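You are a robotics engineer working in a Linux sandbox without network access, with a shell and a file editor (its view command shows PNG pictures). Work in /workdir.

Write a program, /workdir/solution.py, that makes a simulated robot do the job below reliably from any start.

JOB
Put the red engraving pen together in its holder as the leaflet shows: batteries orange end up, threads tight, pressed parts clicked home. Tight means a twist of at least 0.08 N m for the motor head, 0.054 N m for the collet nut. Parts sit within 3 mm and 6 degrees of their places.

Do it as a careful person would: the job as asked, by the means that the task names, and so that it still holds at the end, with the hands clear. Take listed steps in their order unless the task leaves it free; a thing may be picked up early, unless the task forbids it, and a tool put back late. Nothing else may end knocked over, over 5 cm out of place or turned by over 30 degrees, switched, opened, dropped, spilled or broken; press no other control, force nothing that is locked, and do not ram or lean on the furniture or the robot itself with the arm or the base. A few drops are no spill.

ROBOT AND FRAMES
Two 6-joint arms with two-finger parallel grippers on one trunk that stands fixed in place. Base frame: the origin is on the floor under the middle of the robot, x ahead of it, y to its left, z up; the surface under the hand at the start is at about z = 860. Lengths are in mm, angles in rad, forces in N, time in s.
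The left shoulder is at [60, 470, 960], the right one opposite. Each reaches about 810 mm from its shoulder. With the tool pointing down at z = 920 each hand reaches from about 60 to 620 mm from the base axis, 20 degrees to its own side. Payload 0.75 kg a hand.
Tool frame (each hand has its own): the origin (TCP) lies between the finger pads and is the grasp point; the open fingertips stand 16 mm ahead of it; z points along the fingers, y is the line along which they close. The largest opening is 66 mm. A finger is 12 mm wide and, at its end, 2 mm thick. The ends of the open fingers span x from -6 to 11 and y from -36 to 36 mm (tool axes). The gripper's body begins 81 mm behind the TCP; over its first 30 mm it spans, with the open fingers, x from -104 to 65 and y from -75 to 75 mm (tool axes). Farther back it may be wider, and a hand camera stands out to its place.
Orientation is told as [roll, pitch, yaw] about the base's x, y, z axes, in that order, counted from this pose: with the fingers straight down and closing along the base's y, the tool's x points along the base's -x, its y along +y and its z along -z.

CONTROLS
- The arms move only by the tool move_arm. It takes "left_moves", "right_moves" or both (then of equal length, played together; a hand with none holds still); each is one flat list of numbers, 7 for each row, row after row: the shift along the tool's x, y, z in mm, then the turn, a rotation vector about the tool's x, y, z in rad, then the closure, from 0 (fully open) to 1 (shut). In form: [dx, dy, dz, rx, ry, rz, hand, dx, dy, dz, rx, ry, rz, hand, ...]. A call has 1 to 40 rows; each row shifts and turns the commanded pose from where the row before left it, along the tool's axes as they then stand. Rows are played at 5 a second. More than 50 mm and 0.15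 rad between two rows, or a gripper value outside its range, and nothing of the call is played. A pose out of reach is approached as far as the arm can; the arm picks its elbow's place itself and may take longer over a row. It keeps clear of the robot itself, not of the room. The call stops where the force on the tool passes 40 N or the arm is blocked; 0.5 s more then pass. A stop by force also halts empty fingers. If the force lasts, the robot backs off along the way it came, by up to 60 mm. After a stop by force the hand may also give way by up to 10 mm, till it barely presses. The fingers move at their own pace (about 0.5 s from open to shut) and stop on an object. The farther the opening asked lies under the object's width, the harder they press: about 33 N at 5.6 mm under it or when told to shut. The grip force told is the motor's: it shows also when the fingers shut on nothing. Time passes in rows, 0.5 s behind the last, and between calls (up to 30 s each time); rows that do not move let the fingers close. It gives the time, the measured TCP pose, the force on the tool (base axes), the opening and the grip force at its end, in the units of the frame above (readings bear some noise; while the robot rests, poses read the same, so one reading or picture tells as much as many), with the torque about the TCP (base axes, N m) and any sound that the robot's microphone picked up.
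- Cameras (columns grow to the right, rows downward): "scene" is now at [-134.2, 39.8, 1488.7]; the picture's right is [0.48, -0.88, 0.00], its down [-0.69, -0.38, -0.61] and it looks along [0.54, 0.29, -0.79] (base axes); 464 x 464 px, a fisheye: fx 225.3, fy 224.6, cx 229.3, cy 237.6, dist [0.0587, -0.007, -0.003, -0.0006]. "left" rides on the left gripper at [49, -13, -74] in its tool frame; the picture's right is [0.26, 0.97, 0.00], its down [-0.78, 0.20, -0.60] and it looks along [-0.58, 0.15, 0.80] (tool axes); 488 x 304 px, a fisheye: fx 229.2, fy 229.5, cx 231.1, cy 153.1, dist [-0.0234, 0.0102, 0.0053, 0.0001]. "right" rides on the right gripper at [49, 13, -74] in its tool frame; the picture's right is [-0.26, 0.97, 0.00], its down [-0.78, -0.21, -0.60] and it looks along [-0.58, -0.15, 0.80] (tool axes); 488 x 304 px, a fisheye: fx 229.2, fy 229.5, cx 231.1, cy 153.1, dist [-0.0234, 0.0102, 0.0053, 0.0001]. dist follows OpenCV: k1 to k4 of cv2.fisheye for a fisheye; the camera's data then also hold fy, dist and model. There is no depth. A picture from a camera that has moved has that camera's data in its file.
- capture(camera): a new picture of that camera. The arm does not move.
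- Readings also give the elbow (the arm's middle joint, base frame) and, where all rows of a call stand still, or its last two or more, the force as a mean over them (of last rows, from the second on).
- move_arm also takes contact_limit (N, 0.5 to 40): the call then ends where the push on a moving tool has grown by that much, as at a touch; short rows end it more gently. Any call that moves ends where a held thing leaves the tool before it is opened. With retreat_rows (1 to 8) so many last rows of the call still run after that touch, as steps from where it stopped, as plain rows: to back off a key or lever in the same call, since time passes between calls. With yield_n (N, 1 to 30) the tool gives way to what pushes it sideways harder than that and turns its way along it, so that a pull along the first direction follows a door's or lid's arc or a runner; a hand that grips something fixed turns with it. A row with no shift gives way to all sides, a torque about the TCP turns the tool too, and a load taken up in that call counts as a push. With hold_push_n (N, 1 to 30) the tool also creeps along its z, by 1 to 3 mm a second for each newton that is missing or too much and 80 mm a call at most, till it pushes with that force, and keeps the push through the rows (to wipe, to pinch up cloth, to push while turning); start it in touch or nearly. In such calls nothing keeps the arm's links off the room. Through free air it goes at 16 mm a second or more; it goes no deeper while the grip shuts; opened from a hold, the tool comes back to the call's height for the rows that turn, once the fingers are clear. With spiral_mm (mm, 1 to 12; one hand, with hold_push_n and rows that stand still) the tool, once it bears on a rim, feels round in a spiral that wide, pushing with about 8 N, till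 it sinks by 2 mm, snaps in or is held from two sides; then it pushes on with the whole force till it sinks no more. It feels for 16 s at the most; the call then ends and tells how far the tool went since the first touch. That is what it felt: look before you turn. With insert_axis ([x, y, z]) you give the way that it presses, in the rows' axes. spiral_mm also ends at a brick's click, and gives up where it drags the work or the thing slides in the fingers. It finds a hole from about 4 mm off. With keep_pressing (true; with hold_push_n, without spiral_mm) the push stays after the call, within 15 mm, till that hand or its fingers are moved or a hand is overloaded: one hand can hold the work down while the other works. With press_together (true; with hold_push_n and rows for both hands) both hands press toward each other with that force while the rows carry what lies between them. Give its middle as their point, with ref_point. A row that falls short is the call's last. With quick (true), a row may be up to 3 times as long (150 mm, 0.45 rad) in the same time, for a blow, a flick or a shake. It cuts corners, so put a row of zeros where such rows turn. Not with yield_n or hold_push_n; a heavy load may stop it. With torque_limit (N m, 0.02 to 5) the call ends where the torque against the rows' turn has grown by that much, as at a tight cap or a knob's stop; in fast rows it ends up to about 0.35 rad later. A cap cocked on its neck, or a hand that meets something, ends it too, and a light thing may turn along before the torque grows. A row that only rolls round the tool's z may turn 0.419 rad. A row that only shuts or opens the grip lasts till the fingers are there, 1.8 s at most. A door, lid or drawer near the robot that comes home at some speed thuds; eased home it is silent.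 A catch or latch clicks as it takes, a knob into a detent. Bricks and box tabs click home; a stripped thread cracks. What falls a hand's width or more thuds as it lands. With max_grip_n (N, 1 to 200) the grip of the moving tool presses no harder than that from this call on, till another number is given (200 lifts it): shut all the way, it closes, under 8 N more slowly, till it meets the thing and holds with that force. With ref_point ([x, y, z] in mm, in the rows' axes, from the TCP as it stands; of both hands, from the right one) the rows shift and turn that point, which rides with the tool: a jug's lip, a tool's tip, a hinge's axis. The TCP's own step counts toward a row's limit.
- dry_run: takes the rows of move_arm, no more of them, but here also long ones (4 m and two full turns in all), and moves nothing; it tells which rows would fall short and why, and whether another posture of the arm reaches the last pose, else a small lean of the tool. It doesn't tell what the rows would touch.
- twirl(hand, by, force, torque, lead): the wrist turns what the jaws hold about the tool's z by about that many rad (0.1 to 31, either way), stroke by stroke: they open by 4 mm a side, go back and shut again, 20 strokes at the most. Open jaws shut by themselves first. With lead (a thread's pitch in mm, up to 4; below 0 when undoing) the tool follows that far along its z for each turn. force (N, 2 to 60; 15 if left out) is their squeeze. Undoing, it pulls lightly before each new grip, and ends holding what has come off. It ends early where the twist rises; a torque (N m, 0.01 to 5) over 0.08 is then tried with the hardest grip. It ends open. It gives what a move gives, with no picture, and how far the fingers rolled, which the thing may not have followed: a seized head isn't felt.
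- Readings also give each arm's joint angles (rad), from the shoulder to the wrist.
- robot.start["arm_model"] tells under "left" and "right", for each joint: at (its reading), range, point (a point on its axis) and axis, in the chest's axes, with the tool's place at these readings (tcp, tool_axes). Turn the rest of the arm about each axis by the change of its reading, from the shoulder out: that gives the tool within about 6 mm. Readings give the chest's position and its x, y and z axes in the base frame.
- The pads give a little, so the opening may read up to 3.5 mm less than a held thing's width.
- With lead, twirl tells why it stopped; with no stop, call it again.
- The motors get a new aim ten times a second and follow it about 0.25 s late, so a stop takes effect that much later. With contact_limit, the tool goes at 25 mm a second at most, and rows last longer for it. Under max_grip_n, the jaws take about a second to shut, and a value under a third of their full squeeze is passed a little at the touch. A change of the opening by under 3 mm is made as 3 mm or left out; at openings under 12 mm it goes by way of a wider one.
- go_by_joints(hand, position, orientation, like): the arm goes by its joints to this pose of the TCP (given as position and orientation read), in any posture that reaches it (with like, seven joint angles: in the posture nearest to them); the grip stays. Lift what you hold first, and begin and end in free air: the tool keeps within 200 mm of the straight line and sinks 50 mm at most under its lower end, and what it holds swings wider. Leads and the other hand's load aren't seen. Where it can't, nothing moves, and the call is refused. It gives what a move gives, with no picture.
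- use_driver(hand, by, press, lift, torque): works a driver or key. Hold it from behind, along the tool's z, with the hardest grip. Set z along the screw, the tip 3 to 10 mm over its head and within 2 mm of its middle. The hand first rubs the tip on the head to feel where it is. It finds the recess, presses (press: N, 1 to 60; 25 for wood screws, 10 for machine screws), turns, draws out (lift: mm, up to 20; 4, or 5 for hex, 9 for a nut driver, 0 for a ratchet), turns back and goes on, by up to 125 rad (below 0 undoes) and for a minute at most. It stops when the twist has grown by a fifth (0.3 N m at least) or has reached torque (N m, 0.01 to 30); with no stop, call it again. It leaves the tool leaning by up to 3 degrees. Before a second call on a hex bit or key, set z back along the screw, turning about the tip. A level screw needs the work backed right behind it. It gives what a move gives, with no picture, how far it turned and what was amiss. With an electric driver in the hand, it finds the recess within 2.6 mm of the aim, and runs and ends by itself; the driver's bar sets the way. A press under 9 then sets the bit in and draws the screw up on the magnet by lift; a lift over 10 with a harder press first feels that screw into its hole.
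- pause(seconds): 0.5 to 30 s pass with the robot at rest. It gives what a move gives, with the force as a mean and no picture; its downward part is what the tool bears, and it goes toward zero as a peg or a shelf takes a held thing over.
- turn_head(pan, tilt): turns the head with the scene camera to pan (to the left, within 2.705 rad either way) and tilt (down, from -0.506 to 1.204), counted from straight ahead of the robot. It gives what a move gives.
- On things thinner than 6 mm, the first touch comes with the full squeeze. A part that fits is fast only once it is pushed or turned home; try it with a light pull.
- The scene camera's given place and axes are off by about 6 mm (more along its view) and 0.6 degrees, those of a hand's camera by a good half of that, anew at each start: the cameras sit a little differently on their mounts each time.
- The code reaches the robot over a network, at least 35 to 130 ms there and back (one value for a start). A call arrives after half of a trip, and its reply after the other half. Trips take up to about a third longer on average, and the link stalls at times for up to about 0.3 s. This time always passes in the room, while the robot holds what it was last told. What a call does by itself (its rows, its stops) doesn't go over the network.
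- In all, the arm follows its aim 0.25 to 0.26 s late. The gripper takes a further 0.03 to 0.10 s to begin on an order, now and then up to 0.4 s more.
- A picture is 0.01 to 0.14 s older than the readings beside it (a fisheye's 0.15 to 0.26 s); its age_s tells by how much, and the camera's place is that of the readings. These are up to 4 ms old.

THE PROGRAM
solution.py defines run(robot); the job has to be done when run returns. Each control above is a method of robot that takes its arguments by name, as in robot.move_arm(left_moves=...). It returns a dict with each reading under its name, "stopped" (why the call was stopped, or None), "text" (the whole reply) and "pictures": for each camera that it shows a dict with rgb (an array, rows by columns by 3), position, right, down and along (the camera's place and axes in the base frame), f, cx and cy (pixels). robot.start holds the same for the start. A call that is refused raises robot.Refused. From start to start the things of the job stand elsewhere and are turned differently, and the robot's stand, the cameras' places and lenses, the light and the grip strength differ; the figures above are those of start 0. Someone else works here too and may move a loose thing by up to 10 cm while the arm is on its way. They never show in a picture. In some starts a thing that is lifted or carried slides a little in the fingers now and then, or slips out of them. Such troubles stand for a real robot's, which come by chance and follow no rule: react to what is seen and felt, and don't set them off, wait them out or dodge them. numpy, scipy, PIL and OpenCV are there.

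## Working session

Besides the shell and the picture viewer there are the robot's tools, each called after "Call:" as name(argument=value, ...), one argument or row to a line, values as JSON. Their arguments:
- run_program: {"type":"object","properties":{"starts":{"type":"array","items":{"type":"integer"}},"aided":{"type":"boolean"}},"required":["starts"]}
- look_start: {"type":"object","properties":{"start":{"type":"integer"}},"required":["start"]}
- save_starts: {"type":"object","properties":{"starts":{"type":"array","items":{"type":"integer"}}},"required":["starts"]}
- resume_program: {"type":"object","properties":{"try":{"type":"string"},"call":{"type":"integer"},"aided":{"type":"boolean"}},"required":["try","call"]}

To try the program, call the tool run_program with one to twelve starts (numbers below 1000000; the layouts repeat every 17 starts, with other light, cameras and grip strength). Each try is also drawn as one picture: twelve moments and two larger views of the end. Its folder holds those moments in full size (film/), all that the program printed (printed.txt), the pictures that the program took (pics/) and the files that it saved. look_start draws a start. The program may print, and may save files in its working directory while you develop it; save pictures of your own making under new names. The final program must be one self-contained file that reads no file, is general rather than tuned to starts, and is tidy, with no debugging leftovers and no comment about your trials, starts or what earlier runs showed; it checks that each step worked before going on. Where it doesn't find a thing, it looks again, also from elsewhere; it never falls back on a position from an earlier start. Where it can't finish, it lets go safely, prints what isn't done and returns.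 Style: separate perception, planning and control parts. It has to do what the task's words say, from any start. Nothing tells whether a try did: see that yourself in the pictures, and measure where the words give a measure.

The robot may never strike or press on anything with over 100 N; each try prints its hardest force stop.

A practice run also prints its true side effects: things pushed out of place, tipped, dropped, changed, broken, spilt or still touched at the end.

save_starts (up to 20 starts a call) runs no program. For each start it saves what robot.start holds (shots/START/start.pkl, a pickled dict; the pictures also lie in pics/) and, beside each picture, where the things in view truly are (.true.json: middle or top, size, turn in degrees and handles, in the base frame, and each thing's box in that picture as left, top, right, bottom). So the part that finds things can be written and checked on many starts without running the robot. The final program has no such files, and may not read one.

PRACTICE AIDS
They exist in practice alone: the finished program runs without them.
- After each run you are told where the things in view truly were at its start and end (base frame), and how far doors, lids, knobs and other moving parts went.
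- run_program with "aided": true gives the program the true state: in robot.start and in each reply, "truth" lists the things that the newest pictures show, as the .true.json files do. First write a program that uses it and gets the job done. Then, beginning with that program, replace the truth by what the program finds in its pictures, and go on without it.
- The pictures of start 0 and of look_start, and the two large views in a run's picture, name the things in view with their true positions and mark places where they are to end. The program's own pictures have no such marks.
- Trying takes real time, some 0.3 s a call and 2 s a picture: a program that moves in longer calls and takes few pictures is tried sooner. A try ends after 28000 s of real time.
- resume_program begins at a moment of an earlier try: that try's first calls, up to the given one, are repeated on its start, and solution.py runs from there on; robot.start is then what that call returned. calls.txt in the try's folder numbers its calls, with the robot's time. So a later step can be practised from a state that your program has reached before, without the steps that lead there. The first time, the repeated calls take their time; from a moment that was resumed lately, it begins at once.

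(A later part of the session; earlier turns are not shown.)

Call:
run_program(
  starts=[59,60],
  aided=true,
)

```text
start 59: the program ran to its end; ended at 233 s after 140 calls; force stops 0; side effects: none; picture: runs/051_start59/film.png
truly, at the start (base frame, mm): battery barrel middle [483.0, 34.0, 917.0], turned -90.0 degrees; battery middle [483.0, 89.0, 891.0], turned -90.0 degrees; battery middle [428.0, 89.0, 891.0], turned -90.0 degrees; rubber grip sleeve middle [403.0, -260.0, 873.0], turned 178.0 degrees; motor head middle [480.0, -152.0, 902.0], turned -90.0 degrees; nose ring middle [375.0, -5.0, 873.0], turned -90.0 degrees; collet nut middle [371.0, 52.0, 877.0], turned -90.0 degrees; clear guard cap middle [325.0, -193.0, 874.0], turned -140.0 degrees; pen parts board middle [435.0, -60.0, 872.0], turned -90.0 degrees; assembly holder middle [455.0, -60.0, 890.0], turned -90.0 degrees; engraving pen leaflet middle [448.0, -496.0, 993.0], turned -90.0 degrees; polishing cloth middle [435.0, 246.0, 861.0], its own corners [[336.0, 353.0, 861.0], [325.0, 159.0, 861.0], [522.0, 146.0, 862.0], [533.0, 340.0, 862.0]], 100% lying open; heart stencil middle [630.0, -235.0, 860.0], turned -94.0 degrees; star stencil middle [635.0, -370.0, 860.0], turned -87.0 degrees; diamond stencil middle [635.0, -100.0, 860.0], turned -88.0 degrees; leaf stencil middle [630.0, 35.0, 860.0], turned -92.0 degrees
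truly, at the end (base frame, mm): battery barrel middle [455.0, -60.0, 929.0], turned 180.0 degrees; battery middle [456.0, -61.0, 907.0], turned -132.0 degrees; battery middle [428.0, 89.0, 891.0], turned -90.0 degrees; rubber grip sleeve middle [403.0, -260.0, 873.0], turned 178.0 degrees; motor head middle [480.0, -152.0, 902.0], turned -90.0 degrees; nose ring middle [375.0, -5.0, 873.0], turned -90.0 degrees; yellow-banded burr middle [395.0, -152.0, 893.0], turned -90.0 degrees; collet nut middle [371.0, 52.0, 877.0], turned -90.0 degrees; clear guard cap middle [325.0, -193.0, 874.0], turned -140.0 degrees; pen parts board middle [435.0, -60.0, 872.0], turned -90.0 degrees; assembly holder middle [455.0, -60.0, 890.0], turned -90.0 degrees; leaf stencil middle [630.0, 35.0, 860.0], turned -92.0 degrees; diamond stencil middle [635.0, -100.0, 860.0], turned -88.0 degrees; top left drawer unit drawer middle [553.0, 35.0, 744.0], slid to 0.0 (shut 0.0, open 475.0); polishing cloth middle [435.0, 246.0, 861.0], its own corners [[336.0, 353.0, 861.0], [325.0, 159.0, 861.0], [522.0, 146.0, 862.0], [533.0, 340.0, 862.0]], 100% lying open; heart stencil middle [630.0, -235.0, 860.0], turned -94.0 degrees
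truly, parts that move: top left drawer unit drawer slides from 0 (shut) to 475 (open) mm: 0 at the start, 0 to 0 on the way, 0 at the end; second left drawer unit drawer slides from 0 (shut) to 475 (open) mm: 0 at the start, 0 to 0 on the way, 0 at the end

start 60: the program ran to its end; ended at 174 s after 110 calls; force stops 0; side effects: none; picture: runs/051_start60/film.png
truly, at the start (base frame, mm): battery barrel middle [433.0, 34.0, 917.0], turned -90.0 degrees; battery middle [433.0, 89.0, 891.0], turned -90.0 degrees; battery middle [378.0, 89.0, 891.0], turned -90.0 degrees; rubber grip sleeve middle [355.0, -260.0, 872.0], turned 2.0 degrees; motor head middle [430.0, -152.0, 902.0], turned -90.0 degrees; nose ring middle [325.0, -5.0, 873.0], turned -90.0 degrees; yellow-banded burr middle [345.0, -152.0, 893.0], turned -90.0 degrees; collet nut middle [321.0, 52.0, 877.0], turned -90.0 degrees; clear guard cap middle [307.0, -208.0, 878.0], turned -94.0 degrees; pen parts board middle [385.0, -60.0, 872.0], turned -90.0 degrees; assembly holder middle [405.0, -60.0, 890.0], turned -90.0 degrees; polishing cloth middle [385.0, 246.0, 861.0], its own corners [[286.0, 353.0, 861.0], [275.0, 159.0, 861.0], [472.0, 146.0, 862.0], [483.0, 340.0, 862.0]], 100% lying open; heart stencil middle [580.0, -235.0, 860.0], turned -94.0 degrees; engraving pen leaflet middle [382.0, -516.0, 993.0], turned -85.0 degrees; leaf stencil middle [580.0, 35.0, 860.0], turned -92.0 degrees; diamond stencil middle [585.0, -100.0, 860.0], turned -88.0 degrees
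truly, at the end (base frame, mm): battery barrel middle [405.0, -60.0, 929.0], turned -90.0 degrees; battery middle [406.0, -59.0, 907.0], turned -91.0 degrees; battery middle [378.0, 89.0, 891.0], turned -90.0 degrees; rubber grip sleeve middle [355.0, -260.0, 872.0], turned 2.0 degrees; motor head middle [430.0, -152.0, 902.0], turned -90.0 degrees; nose ring middle [325.0, -5.0, 873.0], turned -90.0 degrees; yellow-banded burr middle [345.0, -152.0, 893.0], turned -90.0 degrees; collet nut middle [321.0, 52.0, 877.0], turned -90.0 degrees; clear guard cap middle [307.0, -208.0, 878.0], turned -94.0 degrees; pen parts board middle [385.0, -60.0, 872.0], turned -90.0 degrees; assembly holder middle [405.0, -60.0, 890.0], turned -90.0 degrees; leaf stencil middle [580.0, 35.0, 860.0], turned -92.0 degrees; diamond stencil middle [585.0, -100.0, 860.0], turned -88.0 degrees; top left drawer unit drawer middle [503.0, 35.0, 744.0], slid to 0.0 (shut 0.0, open 475.0); polishing cloth middle [385.0, 246.0, 861.0], its own corners [[286.0, 353.0, 861.0], [275.0, 159.0, 861.0], [472.0, 146.0, 862.0], [483.0, 340.0, 862.0]], 100% lying open; heart stencil middle [580.0, -235.0, 860.0], turned -94.0 degrees
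truly, parts that move: top left drawer unit drawer slides from 0 (shut) to 475 (open) mm: 0 at the start, 0 to 0 on the way, 0 at the end; second left drawer unit drawer slides from 0 (shut) to 475 (open) mm: 0 at the start, 0 to 0 on the way, 0 at the end
```

```bash
cd /workdir; ./ps 51_59; echo; ./ps 51_60
```

```text
24-24 find sleeve 0.28 edge 0.36 rel[-31.8 -199.7 12.9] t90 h84 cpu10
28-28 find sleeve 0.56 edge 0.66 rel[-31.9 -199.8 12.9] t89 h-92
28-28 find cap 0.16 edge 0.15 rel[-111.2 -134. 10. ] t90 h156 cpu14
32-32 find cap 0.24 edge 0.22 rel[-112.9 -131.6 13.4] t94 h169
32-32 orient keep lead 0.00->0.02 h166
== STEP 0 barrel call 32 t=75 real 95
32-32 grasp left t45 h1 part-tilt 45
 TROUBLE 54 watch the barrel has shifted in the fingers
== STEP 1 first battery call 94 t=162 real 163
94-94 grasp right t45 h51 part-tilt 45
TypeError: hooks.<locals>.<lambda>() got an unexpected keyword argument 'widely'
END calls 140 t=232 real 216

24-24 find sleeve 0.27 edge 0.29 rel[-30.2 -199.2 12.9] t90 h-96 cpu11
28-28 find sleeve 0.52 edge 0.61 rel[-29.3 -199.8 12.1] t89 h-92
28-28 find cap 0.22 edge 0.15 rel[-80.4 -146.6 19. ] t90 h180 cpu12
33-33 find cap 0.20 edge 0.19 rel[-80.2 -147.4 18.6] t89 h177
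33-33 orient SWAP lead 0.00->0.03 h-5
== STEP 0 barrel call 33 t=75 real 98
33-33 grasp right t45 h87 part-tilt 45
== STEP 1 first battery call 72 t=125 real 138
72-72 grasp right t45 h67 part-tilt 45
TypeError: hooks.<locals>.<lambda>() got an unexpected keyword argument 'widely'
END calls 110 t=174 real 176
```

```bash
cd /workdir && cat dev/z_dev.py && wc -l dev/*.py | tail -50 && cat mk
```

```text
# ---- development harness (not part of the final program) ----
import pickle, time, traceback, io, os, sys, functools
np.set_printoptions(precision=1,suppress=True,linewidth=250)
D6=np.array([1,1,1,57.3,57.3,57.3])
class Rec:
    def __init__(s,r): s.r=r; s.start=r.start; s.Refused=r.Refused; s.n=0; s.log=[]; s.clock=r.start.get('clock',0); s.truth=r.start.get('truth')
    def __getattr__(s,name):
        f=getattr(s.r,name)
        def g(**kw):
            s.n+=1
            try: d=f(**kw)
            except s.Refused as e: print('  REFUSED',s.n,name,str(e)[:150]); s.n-=1; raise
            s.clock=d.get('clock',s.clock); s.truth=d.get('truth',s.truth); s.log.append((s.n,name,kw,{k:v for k,v in d.items() if k!='pictures'}))
            snd=[l for l in d.get('text','').split('\n') if l and not l.startswith(('left','right','clock','chest','head pan','picture','truth','stops so far'))]
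            if snd and name!='capture': print('  ![%d %s]'%(s.n,name),' | '.join(snd)[:300])
            return d
        return g
REC=None
class Pk(pickle.Pickler):
    def persistent_id(s,o):
        if o is REC and o is not None: return 'robot'
        if isinstance(o,type) and globals().get(o.__name__) is o and o.__module__==Rec.__module__: return o.__name__
        if isinstance(o,dict) and o and all(isinstance(k,float) for k in o): return 'empty'
        if isinstance(o,np.ndarray) and o.dtype==np.float32 and o.ndim==3: return 'none'
class Up(pickle.Unpickler):
    def persistent_load(s,k): return REC if k=='robot' else {} if k=='empty' else None if k=='none' else globals()[k]
def dump(o,f): 
    with open(f,'wb') as h: Pk(h).dump(o)
def load(f): return Up(open(f,'rb')).load()
def revive(p): p.image=cv2.GaussianBlur(p.rgb.astype('f4'),(0,0),.7); return p
def overlay(eyes,p,sc=2,wanted=None):
    im=cv2.resize(np.ascontiguousarray(p.rgb[:,:,::-1]),None,fx=sc,fy=sc,interpolation=cv2.INTER_CUBIC); o=eyes.outline(p,wanted); off,c=p.find_edges(o.pixels,o.normals,2)
    for u,r,k in zip(o.pixels,off,c): cv2.circle(im,tuple(np.round(((u+.5)*sc-.5)*8).astype(int).tolist()),6,(0,255,0) if abs(r)<.6 and k>2 else (255,0,255),-1,cv2.LINE_AA,3)
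    return np.ascontiguousarray(im[::-1,::-1]) if p.arm else im
LIMIT=[1]
def hook(cls,name,after=None,before=None):
    f=cls.__dict__[name]; static=isinstance(f,staticmethod); f=f.__func__ if static else f
    @functools.wraps(f)
    def g(*a,**k):
        state=before(*a,**k) if before else None; n0=REC.n if REC else 0; t0=time.process_time()
        try: r=f(*a,**k)
        except Trouble as e:
            if not getattr(e,'told',0): print('  TROUBLE',REC and REC.n,name,e); e.told=1
            raise
        if after and REC:
            t=after(r,state,*a,**k)
            if t: print('%d-%d %s %s'%(n0,REC.n,name,t)+(' cpu%.0f'%(time.process_time()-t0) if time.process_time()-t0>3 else ''))
        return r
    setattr(cls,name,staticmethod(g) if static else g)
def tipdesc(T): return 't%.0f h%.0f%s'%(np.arccos(-T[2,2])/DEG,heading(T[:3,2])/DEG,'f' if T[2,0]>0 else '')
def _look(r,st,W,arms,part,base=None,*x):
    pics=[a.latest for a in arms]; dump((W.bodies,None,pics),'v%04d_%s.pkl'%(REC.n,part.name[:4]))
    s='%s %.2f'%(part.name[:6],r)
    for a,p,T in zip(arms,pics,st[0]): s+=' %s:%.2f/%.2f%s'%(a.side[0],W.eyes.score([p]),W.eyes.score([p],[part]),twist_between(T,p.base)[:3])
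    tw=twist_between(st[1],part.place); s+=' mv%.1f/%.1f'%(norm(tw[:3]),norm(tw[3:])/DEG)
    if base: rel=inverse(base.pose)@part.pose; s+=' rel%s lean%.1f'%(rel[:3,3],np.arccos(min(1,rel[2,2]))/DEG)
    return s
def _glance(r,st,W,arm,target,*v):
    if arm.latest is st: return 'NO VIEW %s'%(v,)
    p=arm.latest; dump((W.bodies,None,[p]),'v%04d_glance.pkl'%REC.n)
    return '%s %s %.2f d%.0f %s'%(arm.side[0],'BAD' if not r else 'ok' if W.eyes.score([p])>.33 else 'unlocked',W.eyes.score([p]),norm(p.eye-target),tipdesc(p.base))
def _do(J,step):
    dump((J,REC.n),'ck_%d.pkl'%STEPS.index(step)); print('== STEP',STEPS.index(step),step.part,'call',REC.n,'t=%.0f real %.0f'%(REC.clock,time.time()-T0))
def hooks():
    hook(Workplace,'look',_look,lambda W,arms,part,*x:([a.pose for a in arms],part.place))
    hook(Workplace,'glance',_glance,lambda W,arm,*a:arm.latest)
    hook(Workplace,'find_furniture',lambda r,s,W,*a:'%s %s'%(W.board.place[:2,3],W.leaflet.place[:2,3]))
    for n in ('search','travel','move'): hook(Workplace,n)
    hook(Finder,'find',lambda r,s,F,pics,p,spots:'%s %.2f edge %.2f rel%s t%.0f h%.0f'%(p.name,r,F.eyes.score(pics,[p]),apply(inverse(F.board.pose),p.middle),np.arccos(np.clip(p.pose[2,2],-1,1))/DEG,heading(p.pose[:3,2])/DEG))
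    hook(Planner,'grasp',lambda r,s,P,arms,part,*a:'%s %s part-tilt %.0f'%(r[0].side,tipdesc(part.pose@r[1]@r[2]),np.arccos(-r[2][2,2])/DEG))
    hook(Finder,'orient',lambda r,s,F,pics,p:'%s lead %.2f->%.2f h%.0f'%('SWAP' if r else 'keep',s,p.lead,heading(p.pose[:3,2])/DEG),lambda F,pics,p:p.lead)
    hook(Planner,'seating',lambda r,s,P,arm,*a:tipdesc(arm.calibration.true(r[1][0])))
    hook(Planner,'strokes',lambda r,s,*a:'%s %s %.0f'%(r[0].side,tipdesc(r[1]),r[2]/DEG))
    hook(Arm,'align',lambda r,s,a,T,p,*x:'%s'%a.miss(T,p))
    hook(Arm,'sink',lambda r,s,a,T,p=GRIP_POINT,*x,**k:'%s'%a.miss(T,p))
    hook(Arm,'press',lambda r,s,a,T,f:'%d %s'%(f,a.miss(T)))
    hook(Arm,'set_width',lambda r,s,a,w,*f:w==0 and not STROKE[0] and 'width %.1f'%a.width)
    STROKE=[0]
    def _stroke(r,s,arm,part,step,R,*a): STROKE[0]=0; m=arm.miss(hand_around(part.point(step.grip),R)); return norm(m)>2.2 and 'miss%s bias%s'%(m,arm.bias[:3])
    hook(Job,'stroke',_stroke,lambda *a:STROKE.__setitem__(0,1))
    for n in ('approach','take','put_on','screw','check','put_down','snap','watch','feel'): hook(Job,n)
    def _rec(*a):
        LIMIT[0]-=1
        if LIMIT[0]<0: raise RuntimeError('too many troubles')
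    hook(Job,'recover',None,_rec)
    hook(Job,'do',lambda r,s,J,st:tr(st.part.split()[-1],'holder'),_do)
_run=run
def main(robot): _run(robot)
def run(robot):
    global REC,T0
    REC=Rec(robot); T0=time.time(); hooks()
    try: main(REC)
    except Exception: print(traceback.format_exc(chain=False)[-900:])
    finally:
        pickle.dump(REC.log,open('log.pkl','wb')); print('END calls',REC.n,'t=%.0f real %.0f'%(REC.clock,time.time()-T0)); print(' '*3000)
def resume(robot,folder,k):
    J,REC.n=load('/workdir/runs/%s/ck_%s.pkl'%(folder,k))
    for a in J.arms: a.note(robot.start)
    return J
def go_on(robot,folder,k,end=9):
    J=resume(robot,folder,k)
    for st in STEPS[k:end]: J.do(st)
    if end<9: _do(J,STEPS[end])
    else: [J.place.park(a) for a in J.arms]
def tr(*names):
    if REC.truth: print('   TRUE',*['%s %s y%d t%d z%s;'%(t['name'][:9],t['centre'][:2],t['yaw'],t['tilt'],t['foot_top_z']) for t in REC.truth or [] if any(n in t['name'] for n in names)])
   185 dev/a_geom.py
   297 dev/b_model.py
   542 dev/c_see.py
   295 dev/d_plan.py
     1 dev/dev.py
   197 dev/e_ctrl.py
   184 dev/f_job.py
   262 dev/g_run.py
     5 dev/x31.py
     1 dev/x32.py
   107 dev/z_dev.py
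  2076 total
#!/bin/sh
# mk [experiment] : build solution.py ("mk dev" = final program + logging)
cd /workdir/dev
if [ -n "$1" ]; then cat a_geom.py b_model.py c_see.py d_plan.py e_ctrl.py f_job.py g_run.py z_dev.py $1.py > ../solution.py
else cat a_geom.py b_model.py c_see.py d_plan.py e_ctrl.py f_job.py g_run.py > ../solution.py; fi
python -m py_compile ../solution.py
```

```bash
cd /workdir && cat dev/g_run.py
```

```text
class Job:
    """The leaflet's steps: each part is taken, put on its base, made fast and checked."""
    ATTEMPTS = 10
    THREAD = 3 * 2 * np.pi
    OFFSETS = ((0, 0), (0, 0), (0, 0), (2, 0), (-2, 0), (0, 2), (0, -2), (3, 3), (-3, -3))

    def __init__(self, robot):
        self.place = Workplace(robot)
        self.arms, self.planner = self.place.arms, self.place.planner
        self.shunned, self.turned, self.planned = [], 0., None

    @property
    def clicked(self):
        return 'snap' in self.place.rig.heard

    def do(self, step):
        part, base = self.place.things[step.part], self.place.things[step.base]
        self.shunned, self.turned, self.place.rig.heard, trouble = [], 0., '', None
        for _ in range(self.ATTEMPTS):
            try:
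                if trouble:
                    self.recover(part, step, base, isinstance(trouble, BadGrip))
                if part not in self.place.bodies:
                    self.place.search(part)
                if part.carrier not in (base, *self.arms):
                    self.take(part, step, base)
                if part.carrier is not base:
                    self.put_on(part.carrier, part, step, base)
                if step.fastening == 'thread':
                    self.screw(part, step, base)
                if step.fastening == 'snap' and not self.clicked:
                    self.push_again(part, step, base)
                return self.check(part, step, base)
            except Trouble as caught:
                trouble = caught
                if isinstance(trouble, Lost):
                    break
        raise trouble

    def approach(self, arm, part, grip, opening, base=None):
        """Brings the open fingers down around the part.  `grip` is the tool's pose in the part's frame."""
        def over(height):
            return shifted(part.pose @ grip, UP * height)

        highest = max(body.top for body in self.place.bodies[2:] if body is part or (base and body.rides_on(base)))
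        clear = highest - apply(over(0), GRIP_POINT)[2] + 10
        postures = self.planner.fine_postures(arm, [over(0), over(clear + 22)])
        if not postures:
            raise Trouble(f'the {arm.side} hand cannot get at the {part.name}')
        self.place.travel(arm, postures[1], postures[:1])
        arm.set_width(opening)
        arm.glide(over(clear))
        if self.place.look([arm], part, base) < self.place.SEEN * part.plainness:
            if not base:
                self.place.bodies.remove(part)
            raise Trouble(f'the {part.name} is not where it was')
        if part.clear and not base and self.place.finder.orient([arm.latest], part):
            raise Trouble(f'the {part.name} lies the other way round')
        arm.glide(over(4))
        arm.align(over(4), GRIP_POINT, .8, np.clip(opening / 2 - part.radius - 2, 2, 5))
        if arm.sink(over(0)) > 3:
            raise Trouble(f'the fingers do not get around the {part.name}')

    def take(self, part, step, base):
        try:
            arm, frame, grip = self.planner.grasp(self.arms, part, step, base, self.shunned)
        except Trouble:
            arm, frame, grip = self.planner.grasp(self.arms, part, step, None, self.shunned)
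        part.place = part.place @ frame
        self.shunned.append((arm, (part.pose @ grip)[:3, :3]))
        self.approach(arm, part, grip, step.opening)
        arm.set_width(0, step.squeeze)
        part.put(part.pose, arm)
        self.feel(arm, part, step)
        self.place.look([arm], part)
        arm.rise(50)
        self.feel(arm, part, step)

    @staticmethod
    def holds(arm, step):
        return .5 * step.width < arm.width < step.width + 4

    def feel(self, arm, part, step):
        """Makes sure that the fingers hold the part, and notes how far they squash it."""
        if not self.holds(arm, step):
            raise Trouble(f'the {part.name} is not in the fingers')
        if part.name == 'sleeve':
            part.squash(arm.pose[:3, 1], arm.width + .6)

    def watch(self, arm, part, step, base):
        """Sees with both cameras where the held part and its base are."""
        self.feel(arm, part, step)
        if self.place.look(self.arms, part, base) < self.place.SEEN * part.plainness * .7:
            raise BadGrip(f'the {part.name} does not show in the fingers')
        slip = twist_between(self.planned, part.place)
        if abs(slip[:3] @ part.place[:3, 2]) > 5 or norm(slip[3:]) > 10 * DEG:
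            raise Trouble(f'the {part.name} has shifted in the fingers')

    def put_on(self, arm, part, step, base):
        """Brings the held part to its base, feels it in and pushes it home."""
        turn, (low, high) = self.planner.seating(arm, part, step, base)
        self.planned = part.place

        def at(height):
            return base.pose @ pose(UP * height, rot_z(turn)) @ inverse(part.place)

        self.place.travel(arm, high, [low])
        target = base.point(step.mouths[0] - 15)
        self.place.move(arm.partner, self.planner.viewpoint(arm.partner, target, 0, 50, 165, [low, high]))
        self.watch(arm, part, step, base)
        for mouth, depth in zip(step.mouths, [*np.add(step.mouths[1:], 10), step.rest - 1]):
            if not any(self.enter(arm, part, step, base, at, mouth, depth, offset) for offset in self.OFFSETS):
                raise BadGrip(f'the {part.name} does not go on')
        if step.fastening == 'snap':
            self.snap(arm, at(step.seat))
        self.release(arm, part, step, base)

    def enter(self, arm, part, step, base, at, mouth, depth, offset):
        """Tries once to get the part through a narrow place and on down to the depth.  Returns whether it got there."""
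        arm.glide(at(mouth + 8))
        self.watch(arm, part, step, base)
        goal = shifted(at(mouth + 3), np.r_[offset, 0] * step.play)
        arm.align(goal, part.place[:3, 3], step.play, 5 if mouth == step.top else 2.5)
        if arm.sink(shifted(goal, -8 * UP), part.place[:3, 3]) > 1:
            self.watch(arm, part, step, base)
        if (inverse(base.pose) @ part.pose)[2, 3] < mouth - 1:
            return arm.sink(at(depth), part.place[:3, 3], 5, 9 if depth < step.rest else 3) < 3
        if part.clear:
            part.place, part.lead = part.reversed(part.place), 1.
            raise BadGrip(f'the {part.name} is held with its shut end down')
        return False

    def snap(self, arm, home):
        """Presses harder and harder, until the held part clicks."""
        for push in (6, 12, 17, 22, 28):
            if not self.clicked:
                arm.press(home, push)

    def push_again(self, part, step, base):
        """Takes a new grip on a part that sits on its base, and presses it."""
        arm, R, _ = self.planner.strokes(self.arms, part, step)
        self.place.park(arm.partner)
        self.approach(arm, part, inverse(part.pose) @ hand_at(part.point(step.grip), R), step.opening, base)
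        arm.set_width(0)
        self.snap(arm, shifted(arm.pose, (step.seat - step.rest) * UP))
        self.release(arm, part, step, base)

    def release(self, arm, part, step, base):
        """Lets go of the part, which is then the base's, and draws the hand out."""
        arm.relax()
        arm.set_width(step.opening)
        part.put(part.pose, base)
        part.shapes = part.whole
        self.withdraw(arm)

    def withdraw(self, arm):
        """Lifts the hand above the things that stand under it, and opens it if it is empty."""
        tip = apply(arm.pose, GRIP_POINT)
        load = [body for body in self.place.bodies if body.carrier is arm]
        lowest = min([tip[2]] + [apply(body.pose, body.skin)[:, 2].min() for body in load])
        tops = [body.top for body in self.place.bodies[2:] if body not in load and norm((body.middle - tip)[:2]) < 45]
        height = max(tops + [TABLE_Z + 40]) + 22 - lowest
        if height > 3:
            arm.rise(height)
        if not load:
            arm.set_width(FULL_WIDTH)

    def screw(self, part, step, base):
        """Turns the part home stroke by stroke, until the fingers slip on it."""
        arm, R, sweep = self.planner.strokes(self.arms, part, step)
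        self.place.park(arm.partner)
        part.place = pose(UP * part.place[2, 3])
        self.approach(arm, part, inverse(part.pose) @ hand_around(part.point(step.grip), R), step.opening, base)
        squeeze, last_squeeze = (19, 28) if part.name == 'motor head' else (17, None)
        fall, heights = (step.rest - step.seat) * sweep / self.THREAD, []
        for _ in range(int(2 * self.THREAD / sweep)):
            self.stroke(arm, part, step, R, sweep, squeeze)
            self.turned += .9 * sweep
            self.place.look([arm], part, base)
            part.place = pose(UP * part.place[2, 3])
            heights.append(part.place[2, 3])
            stalled = len(heights) > 3 and heights[-4] - heights[-1] < 1.2 * fall
            if stalled and self.turned > self.THREAD + sweep / 2 and heights[-1] < step.seat + 1:
                break
        else:
            raise Trouble(f'the {part.name} does not screw down')
        if last_squeeze:
            self.stroke(arm, part, step, R, 25 * DEG, last_squeeze)
        self.withdraw(arm)

    @staticmethod
    def stroke(arm, part, step, R, sweep, squeeze):
        """Grips, turns clockwise with a little push, lets go and swings back."""
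        centre = part.point(step.grip)
        T = hand_around(centre, R)
        arm.set_width(0, squeeze)
        miss = arm.orbit(shifted(T, -.8 * UP), centre, 0, -sweep)
        arm.set_width(step.opening)
        arm.bias[:3] += (miss * [1, 1, 0] + arm.orbit(T, centre, -sweep, 0)) / 4

    def check(self, part, step, base):
        """Makes sure that the part sits where the leaflet has it."""
        if step.fastening == 'drop':
            part.place = pose(UP * step.rest)
            if self.place.look(self.arms, part, base, widely=False) < .42:
                return self.place.bodies.remove(part)
            part.put(part.pose, None)
            raise Trouble(f'the {part.name} sticks in the {base.name}')
        place = part.place = pose(UP * step.seat, rot_z(heading(part.place[:, 0])))
        shows, height = self.place.look(self.arms, part, base) > self.place.SEEN * part.plainness, part.place[2, 3]
        if not self.clicked and (not shows or height > step.rest + 2.5):
            part.put(part.pose, None)
            raise Trouble(f'the {part.name} does not sit in its place')
        if step.fastening == 'snap' and not self.clicked and height > step.seat + .6:
            raise Trouble(f'the {part.name} does not click home')
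        part.place = part.place if part.square else place

    def recover(self, part, step, base, let_go):
        """Gets the hands clear after trouble.  With `let_go`, a part that is still held is put down."""
        for arm in self.arms:
            if part.carrier is arm and not self.holds(arm, step):
                part.put(part.pose, None)
                part.shapes = part.whole
                self.place.bodies.remove(part)
            elif part.carrier is arm and norm(part.point(0) - base.point(step.rest)) < 4:
                self.release(arm, part, step, base)
            if arm.closure == 1 and part.carrier is not arm:
                arm.relax()
                arm.set_width(step.opening)
            self.withdraw(arm)
        if let_go and part.carrier in self.arms:
            self.put_down(part.carrier, part, step)

    def put_down(self, arm, part, step):
        T = self.planner.resting_place(arm, part, self.place.board) @ inverse(part.place)
        low, high = self.planner.shaft(arm, T, 50)[1]
        self.place.travel(arm, high, [low])
        self.place.look([arm], part)
        arm.glide(shifted(T, 15 * UP))
        arm.sink(shifted(T, -4 * UP), force=0)
        self.release(arm, part, step, self.place.board)

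    def stand_back(self, steps_left):
        """Puts down what is still held, and takes both hands away from the work."""
        for step in steps_left[:1]:
            with contextlib.suppress(Trouble):
                self.recover(self.place.things[step.part], step, self.place.things[step.base], True)
        for arm in self.arms:
            with contextlib.suppress(Trouble):
                self.place.park(arm)


def run(robot):
    job, left = Job(robot), list(STEPS)
    try:
        job.place.survey()
        while left:
            job.do(left[0])
            left.pop(0)
    except Trouble as trouble:
        print(f'Not done, since {trouble}:', ', '.join(step.part for step in left))
    job.stand_back(left)
```

```bash
cd /workdir && cat dev/f_job.py
```

```text
# ======================================================================================================
# The job
# ======================================================================================================

class Workplace:
    """What is known of the things on the table, and the moves and pictures that keep it up to date."""
    SEEN = .22

    def __init__(self, robot):
        self.rig = Rig(robot)
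        self.arms = self.rig.arms
        self.board = Body('board', BOARD)
        self.holder = Body('holder', HOLDER, pose(HOLDER_AT), self.board)
        self.leaflet, self.backdrop = Body('leaflet', LEAFLET), Body('things behind the board', BACKDROP)
        self.things = {'holder': self.holder, **{name: Part(name) for name in Part.KINDS}}
        self.bodies = [self.board, self.holder]
        for name in Part.KINDS:
            part = self.things[name]
            if part.home:
                part.place, part.carrier = pose(part.home), self.board
                self.bodies.append(part)
        self.eyes = Eyes(self.bodies, [self.leaflet])
        self.finder, self.planner = Finder(self.eyes, self.board), Planner(self.bodies, [self.leaflet, self.backdrop])

    def move(self, arm, goal):
        for q in self.planner.route(arm, goal):
            arm.swing_to(q)

    def park(self, arm):
        goal = self.planner.parking(arm)
        if np.abs(goal - arm.q).max() > .1:
            self.move(arm, goal)

    def travel(self, arm, goal, later=()):
        """Takes the arm to a posture.  The other arm makes way for that, and for the later postures."""
        if min(self.planner.gap_to_partner(arm, q, FULL_WIDTH) for q in (goal, *later)) < 20:
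            self.park(arm.partner)
        try:
            route = self.planner.route(arm, goal)
        except Trouble:
            self.park(arm.partner)
            route = self.planner.route(arm, goal)
        for q in route:
            arm.swing_to(q)

    def find_furniture(self, data):
        """Finds the board and the leaflet with the head's camera, which looks about until both show well."""
        searches = {self.board: lambda picture: find_board(picture, self.board, self.holder) / .3,
                    self.leaflet: lambda picture: find_leaflet(picture, self.leaflet) / .27}
        best = {body: (0., body.place) for body in searches}
        for gaze in (None, (0, .9), (-.5, .8), (.5, .8), (0, .6), (-.25, 1.1)):
            if gaze:
                self.rig.call('turn_head', pan=gaze[0], tilt=gaze[1])
                data = self.rig.call('capture', camera='scene')['pictures']['scene']
            picture = Picture(data, camera_pose(data), np.eye(4), spread(.01, .001))
            for body, search in searches.items():
                if best[body][0] < 1:
                    best[body] = max(best[body], (search(picture), body.place), key=lambda found: found[0])
                body.place = best[body][1]
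            if min(score for score, _ in best.values()) >= 1:
                break
        if best[self.board][0] < .6:
            raise Trouble('the parts board is not to be seen')
        self.backdrop.place = pose(self.board.place[:3, 3])

    def glance(self, arm, target, turn, tilt, distance):
        """Looks at the target from about there.  Returns a list with the picture if its place is known."""
        try:
            self.travel(arm, self.planner.viewpoint(arm, target, turn, tilt, distance))
        except Trouble:
            return []
        picture = arm.picture()
        if arm.mount is arm.given_mount:
            mount, found = locate_camera_on_hand(picture)
            if found < .7:
                return []
            arm.mount = picture.mount = mount
        prior, known = picture.base, np.trace(picture.doubt[:3, :3]) < 4 ** 2
        score, cov = self.eyes.aim_camera(picture)
        for widen in (.5, 1.5):
            if score < .5 and not known:
                score, cov = self.eyes.aim_camera(picture, widen)
        if score > .33:
            arm.learn(cov)
        elif known:
            self.eyes.move_camera(picture, prior)
        else:
            return []
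        self.finder.balance(picture)
        return [picture]

    def calibrate(self, arm):
        """Learns how the arm's readings are off from three views of the board."""
        pictures = []
        for view in ((0, 15, 260), (-35, 35, 220), (35, 25, 220), (0, 35, 300), (-20, 5, 220), (20, 45, 190)):
            pictures += self.glance(arm, self.holder.point(20), *view)
            if len(pictures) == 3:
                return pictures
        raise Trouble(f'the {arm.side} hand\'s camera cannot make out the board')

    def survey(self):
        """Finds everything, and calibrates both arms on the way."""
        self.find_furniture(self.rig.robot.start['pictures']['scene'])
        pictures = []
        for arm in self.arms:
            self.park(arm.partner)
            pictures += self.calibrate(arm)
            for view in ((0, 5, 240), (-35, 30, 210)):
                pictures += self.glance(arm, apply(self.board.pose, (0, -160, 15)), *view)
            Eyes(self.bodies + [self.leaflet]).refine(pictures, self.leaflet, spread((8, 8, .01), (.01, .01, 2)))
        for name, part in self.things.items():
            if part not in self.bodies:
                self.search(part, pictures)

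    def search(self, part, pictures=()):
        """Finds a part that may be anywhere on or about the board, and makes sure of it from close by."""
        spots, pictures = level_grid(self.board.point(0), 180, 280, 2.5), list(pictures)
        targets = [apply(self.board.pose, (x, y, 15)) for x, y in ((0, 0), (0, -170), (0, 170), (120, 0), (-100, 0))]
        for attempt, target in enumerate(targets):
            if part in self.bodies:
                self.bodies.remove(part)
            for arm in self.arms if attempt or not pictures else ():
                pictures += self.glance(arm, target, 0, 5, 260) + self.glance(arm, target, -35 * arm.linkage.mirror, 25, 220)
            if self.finder.find(pictures, part, spots) > .1:
                self.bodies.append(part)
                if self.inspect(part):
                    return
                spots = spots[norm((spots - part.middle)[:, :2]) > 15]
        if part in self.bodies:
            self.bodies.remove(part)
        raise Lost(f'the {part.name} is not to be found')

    def inspect(self, part):
        """Looks at a loose part from close by.  Returns whether it is there."""
        target, pictures = part.middle, []
        near, far = sorted(self.arms, key=lambda arm: norm(target - arm.linkage.shoulder))
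        for arm, turn in ((near, -40), (near, 40), (far, 0), (near, 0)):
            if len(pictures) < 2:
                pictures += self.glance(arm, target, turn, 15, 165)
        if self.finder.find(pictures, part, level_grid(target, 12, 12, 1.5)) < .15:
            return False
        if part.clear:
            part.lead = 0.
            self.finder.orient(pictures, part)
        return True

    def doubt(self, body):
        """The covariance of a body's pose between two looks, and the pose about which it holds."""
        if body is self.holder:
            return spread((.6, .6, .03), (.03, .03, .8)), body.place
        if body.carrier in self.arms:
            return spread_about(inverse(body.place) @ pose(GRIP_POINT), (.7, .3, .7), (.7, 3, .7)), body.place
        if body.carrier is self.holder:
            square = np.round(heading(body.place[:, 0]) / (np.pi / 2)) * np.pi / 2
            return spread_about(pose(UP * 15), (.15, .15, .1), (.8, .8, 2.5)), pose(UP * STEPS[0].seat, rot_z(square))
        if isinstance(body.carrier, Part):
            return spread((.2, .2, 2), (.5, .5, .1)), body.place
        return spread_about(pose(UP * body.length / 2, body.pose[:3, :3].T), (1, 1, .3), (.7, .7, 3)), body.place

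    def look(self, arms, part, base=None, widely=True):
        """Fits the part, and what bears the base, to new pictures from these hands.  Returns how well the part shows."""
        self.rig.call('pause', seconds=.5)
        pictures = [arm.picture() for arm in arms]
        loose = {picture: (picture.doubt, picture.base) for picture in pictures}
        for picture in pictures:
            self.eyes.aim_camera(picture)
        if part.carrier in self.arms and len(arms) > 1:
            self.eyes.follow_slide(pictures, part)
        bearers = [body for body in (self.holder, self.things['barrel']) if base and base.rides_on(body)]
        loose.update({body: self.doubt(body) for body in bearers + [part]})
        for body in bearers + [part]:
            self.eyes.search(pictures, body, loose[body][0])
        covs = self.eyes.fit(pictures, loose)
        score = self.eyes.score(pictures, [part])
        if widely and score < .35:
            place = part.place
            self.eyes.refine(pictures, part, loose[part][0] * 16)
            if self.eyes.score(pictures, [part]) < score + .08:
                part.place = place
        for picture in pictures if self.eyes.score(pictures) > self.SEEN else ():
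            picture.arm.learn(covs[picture])
        return self.eyes.score(pictures, [part])
```

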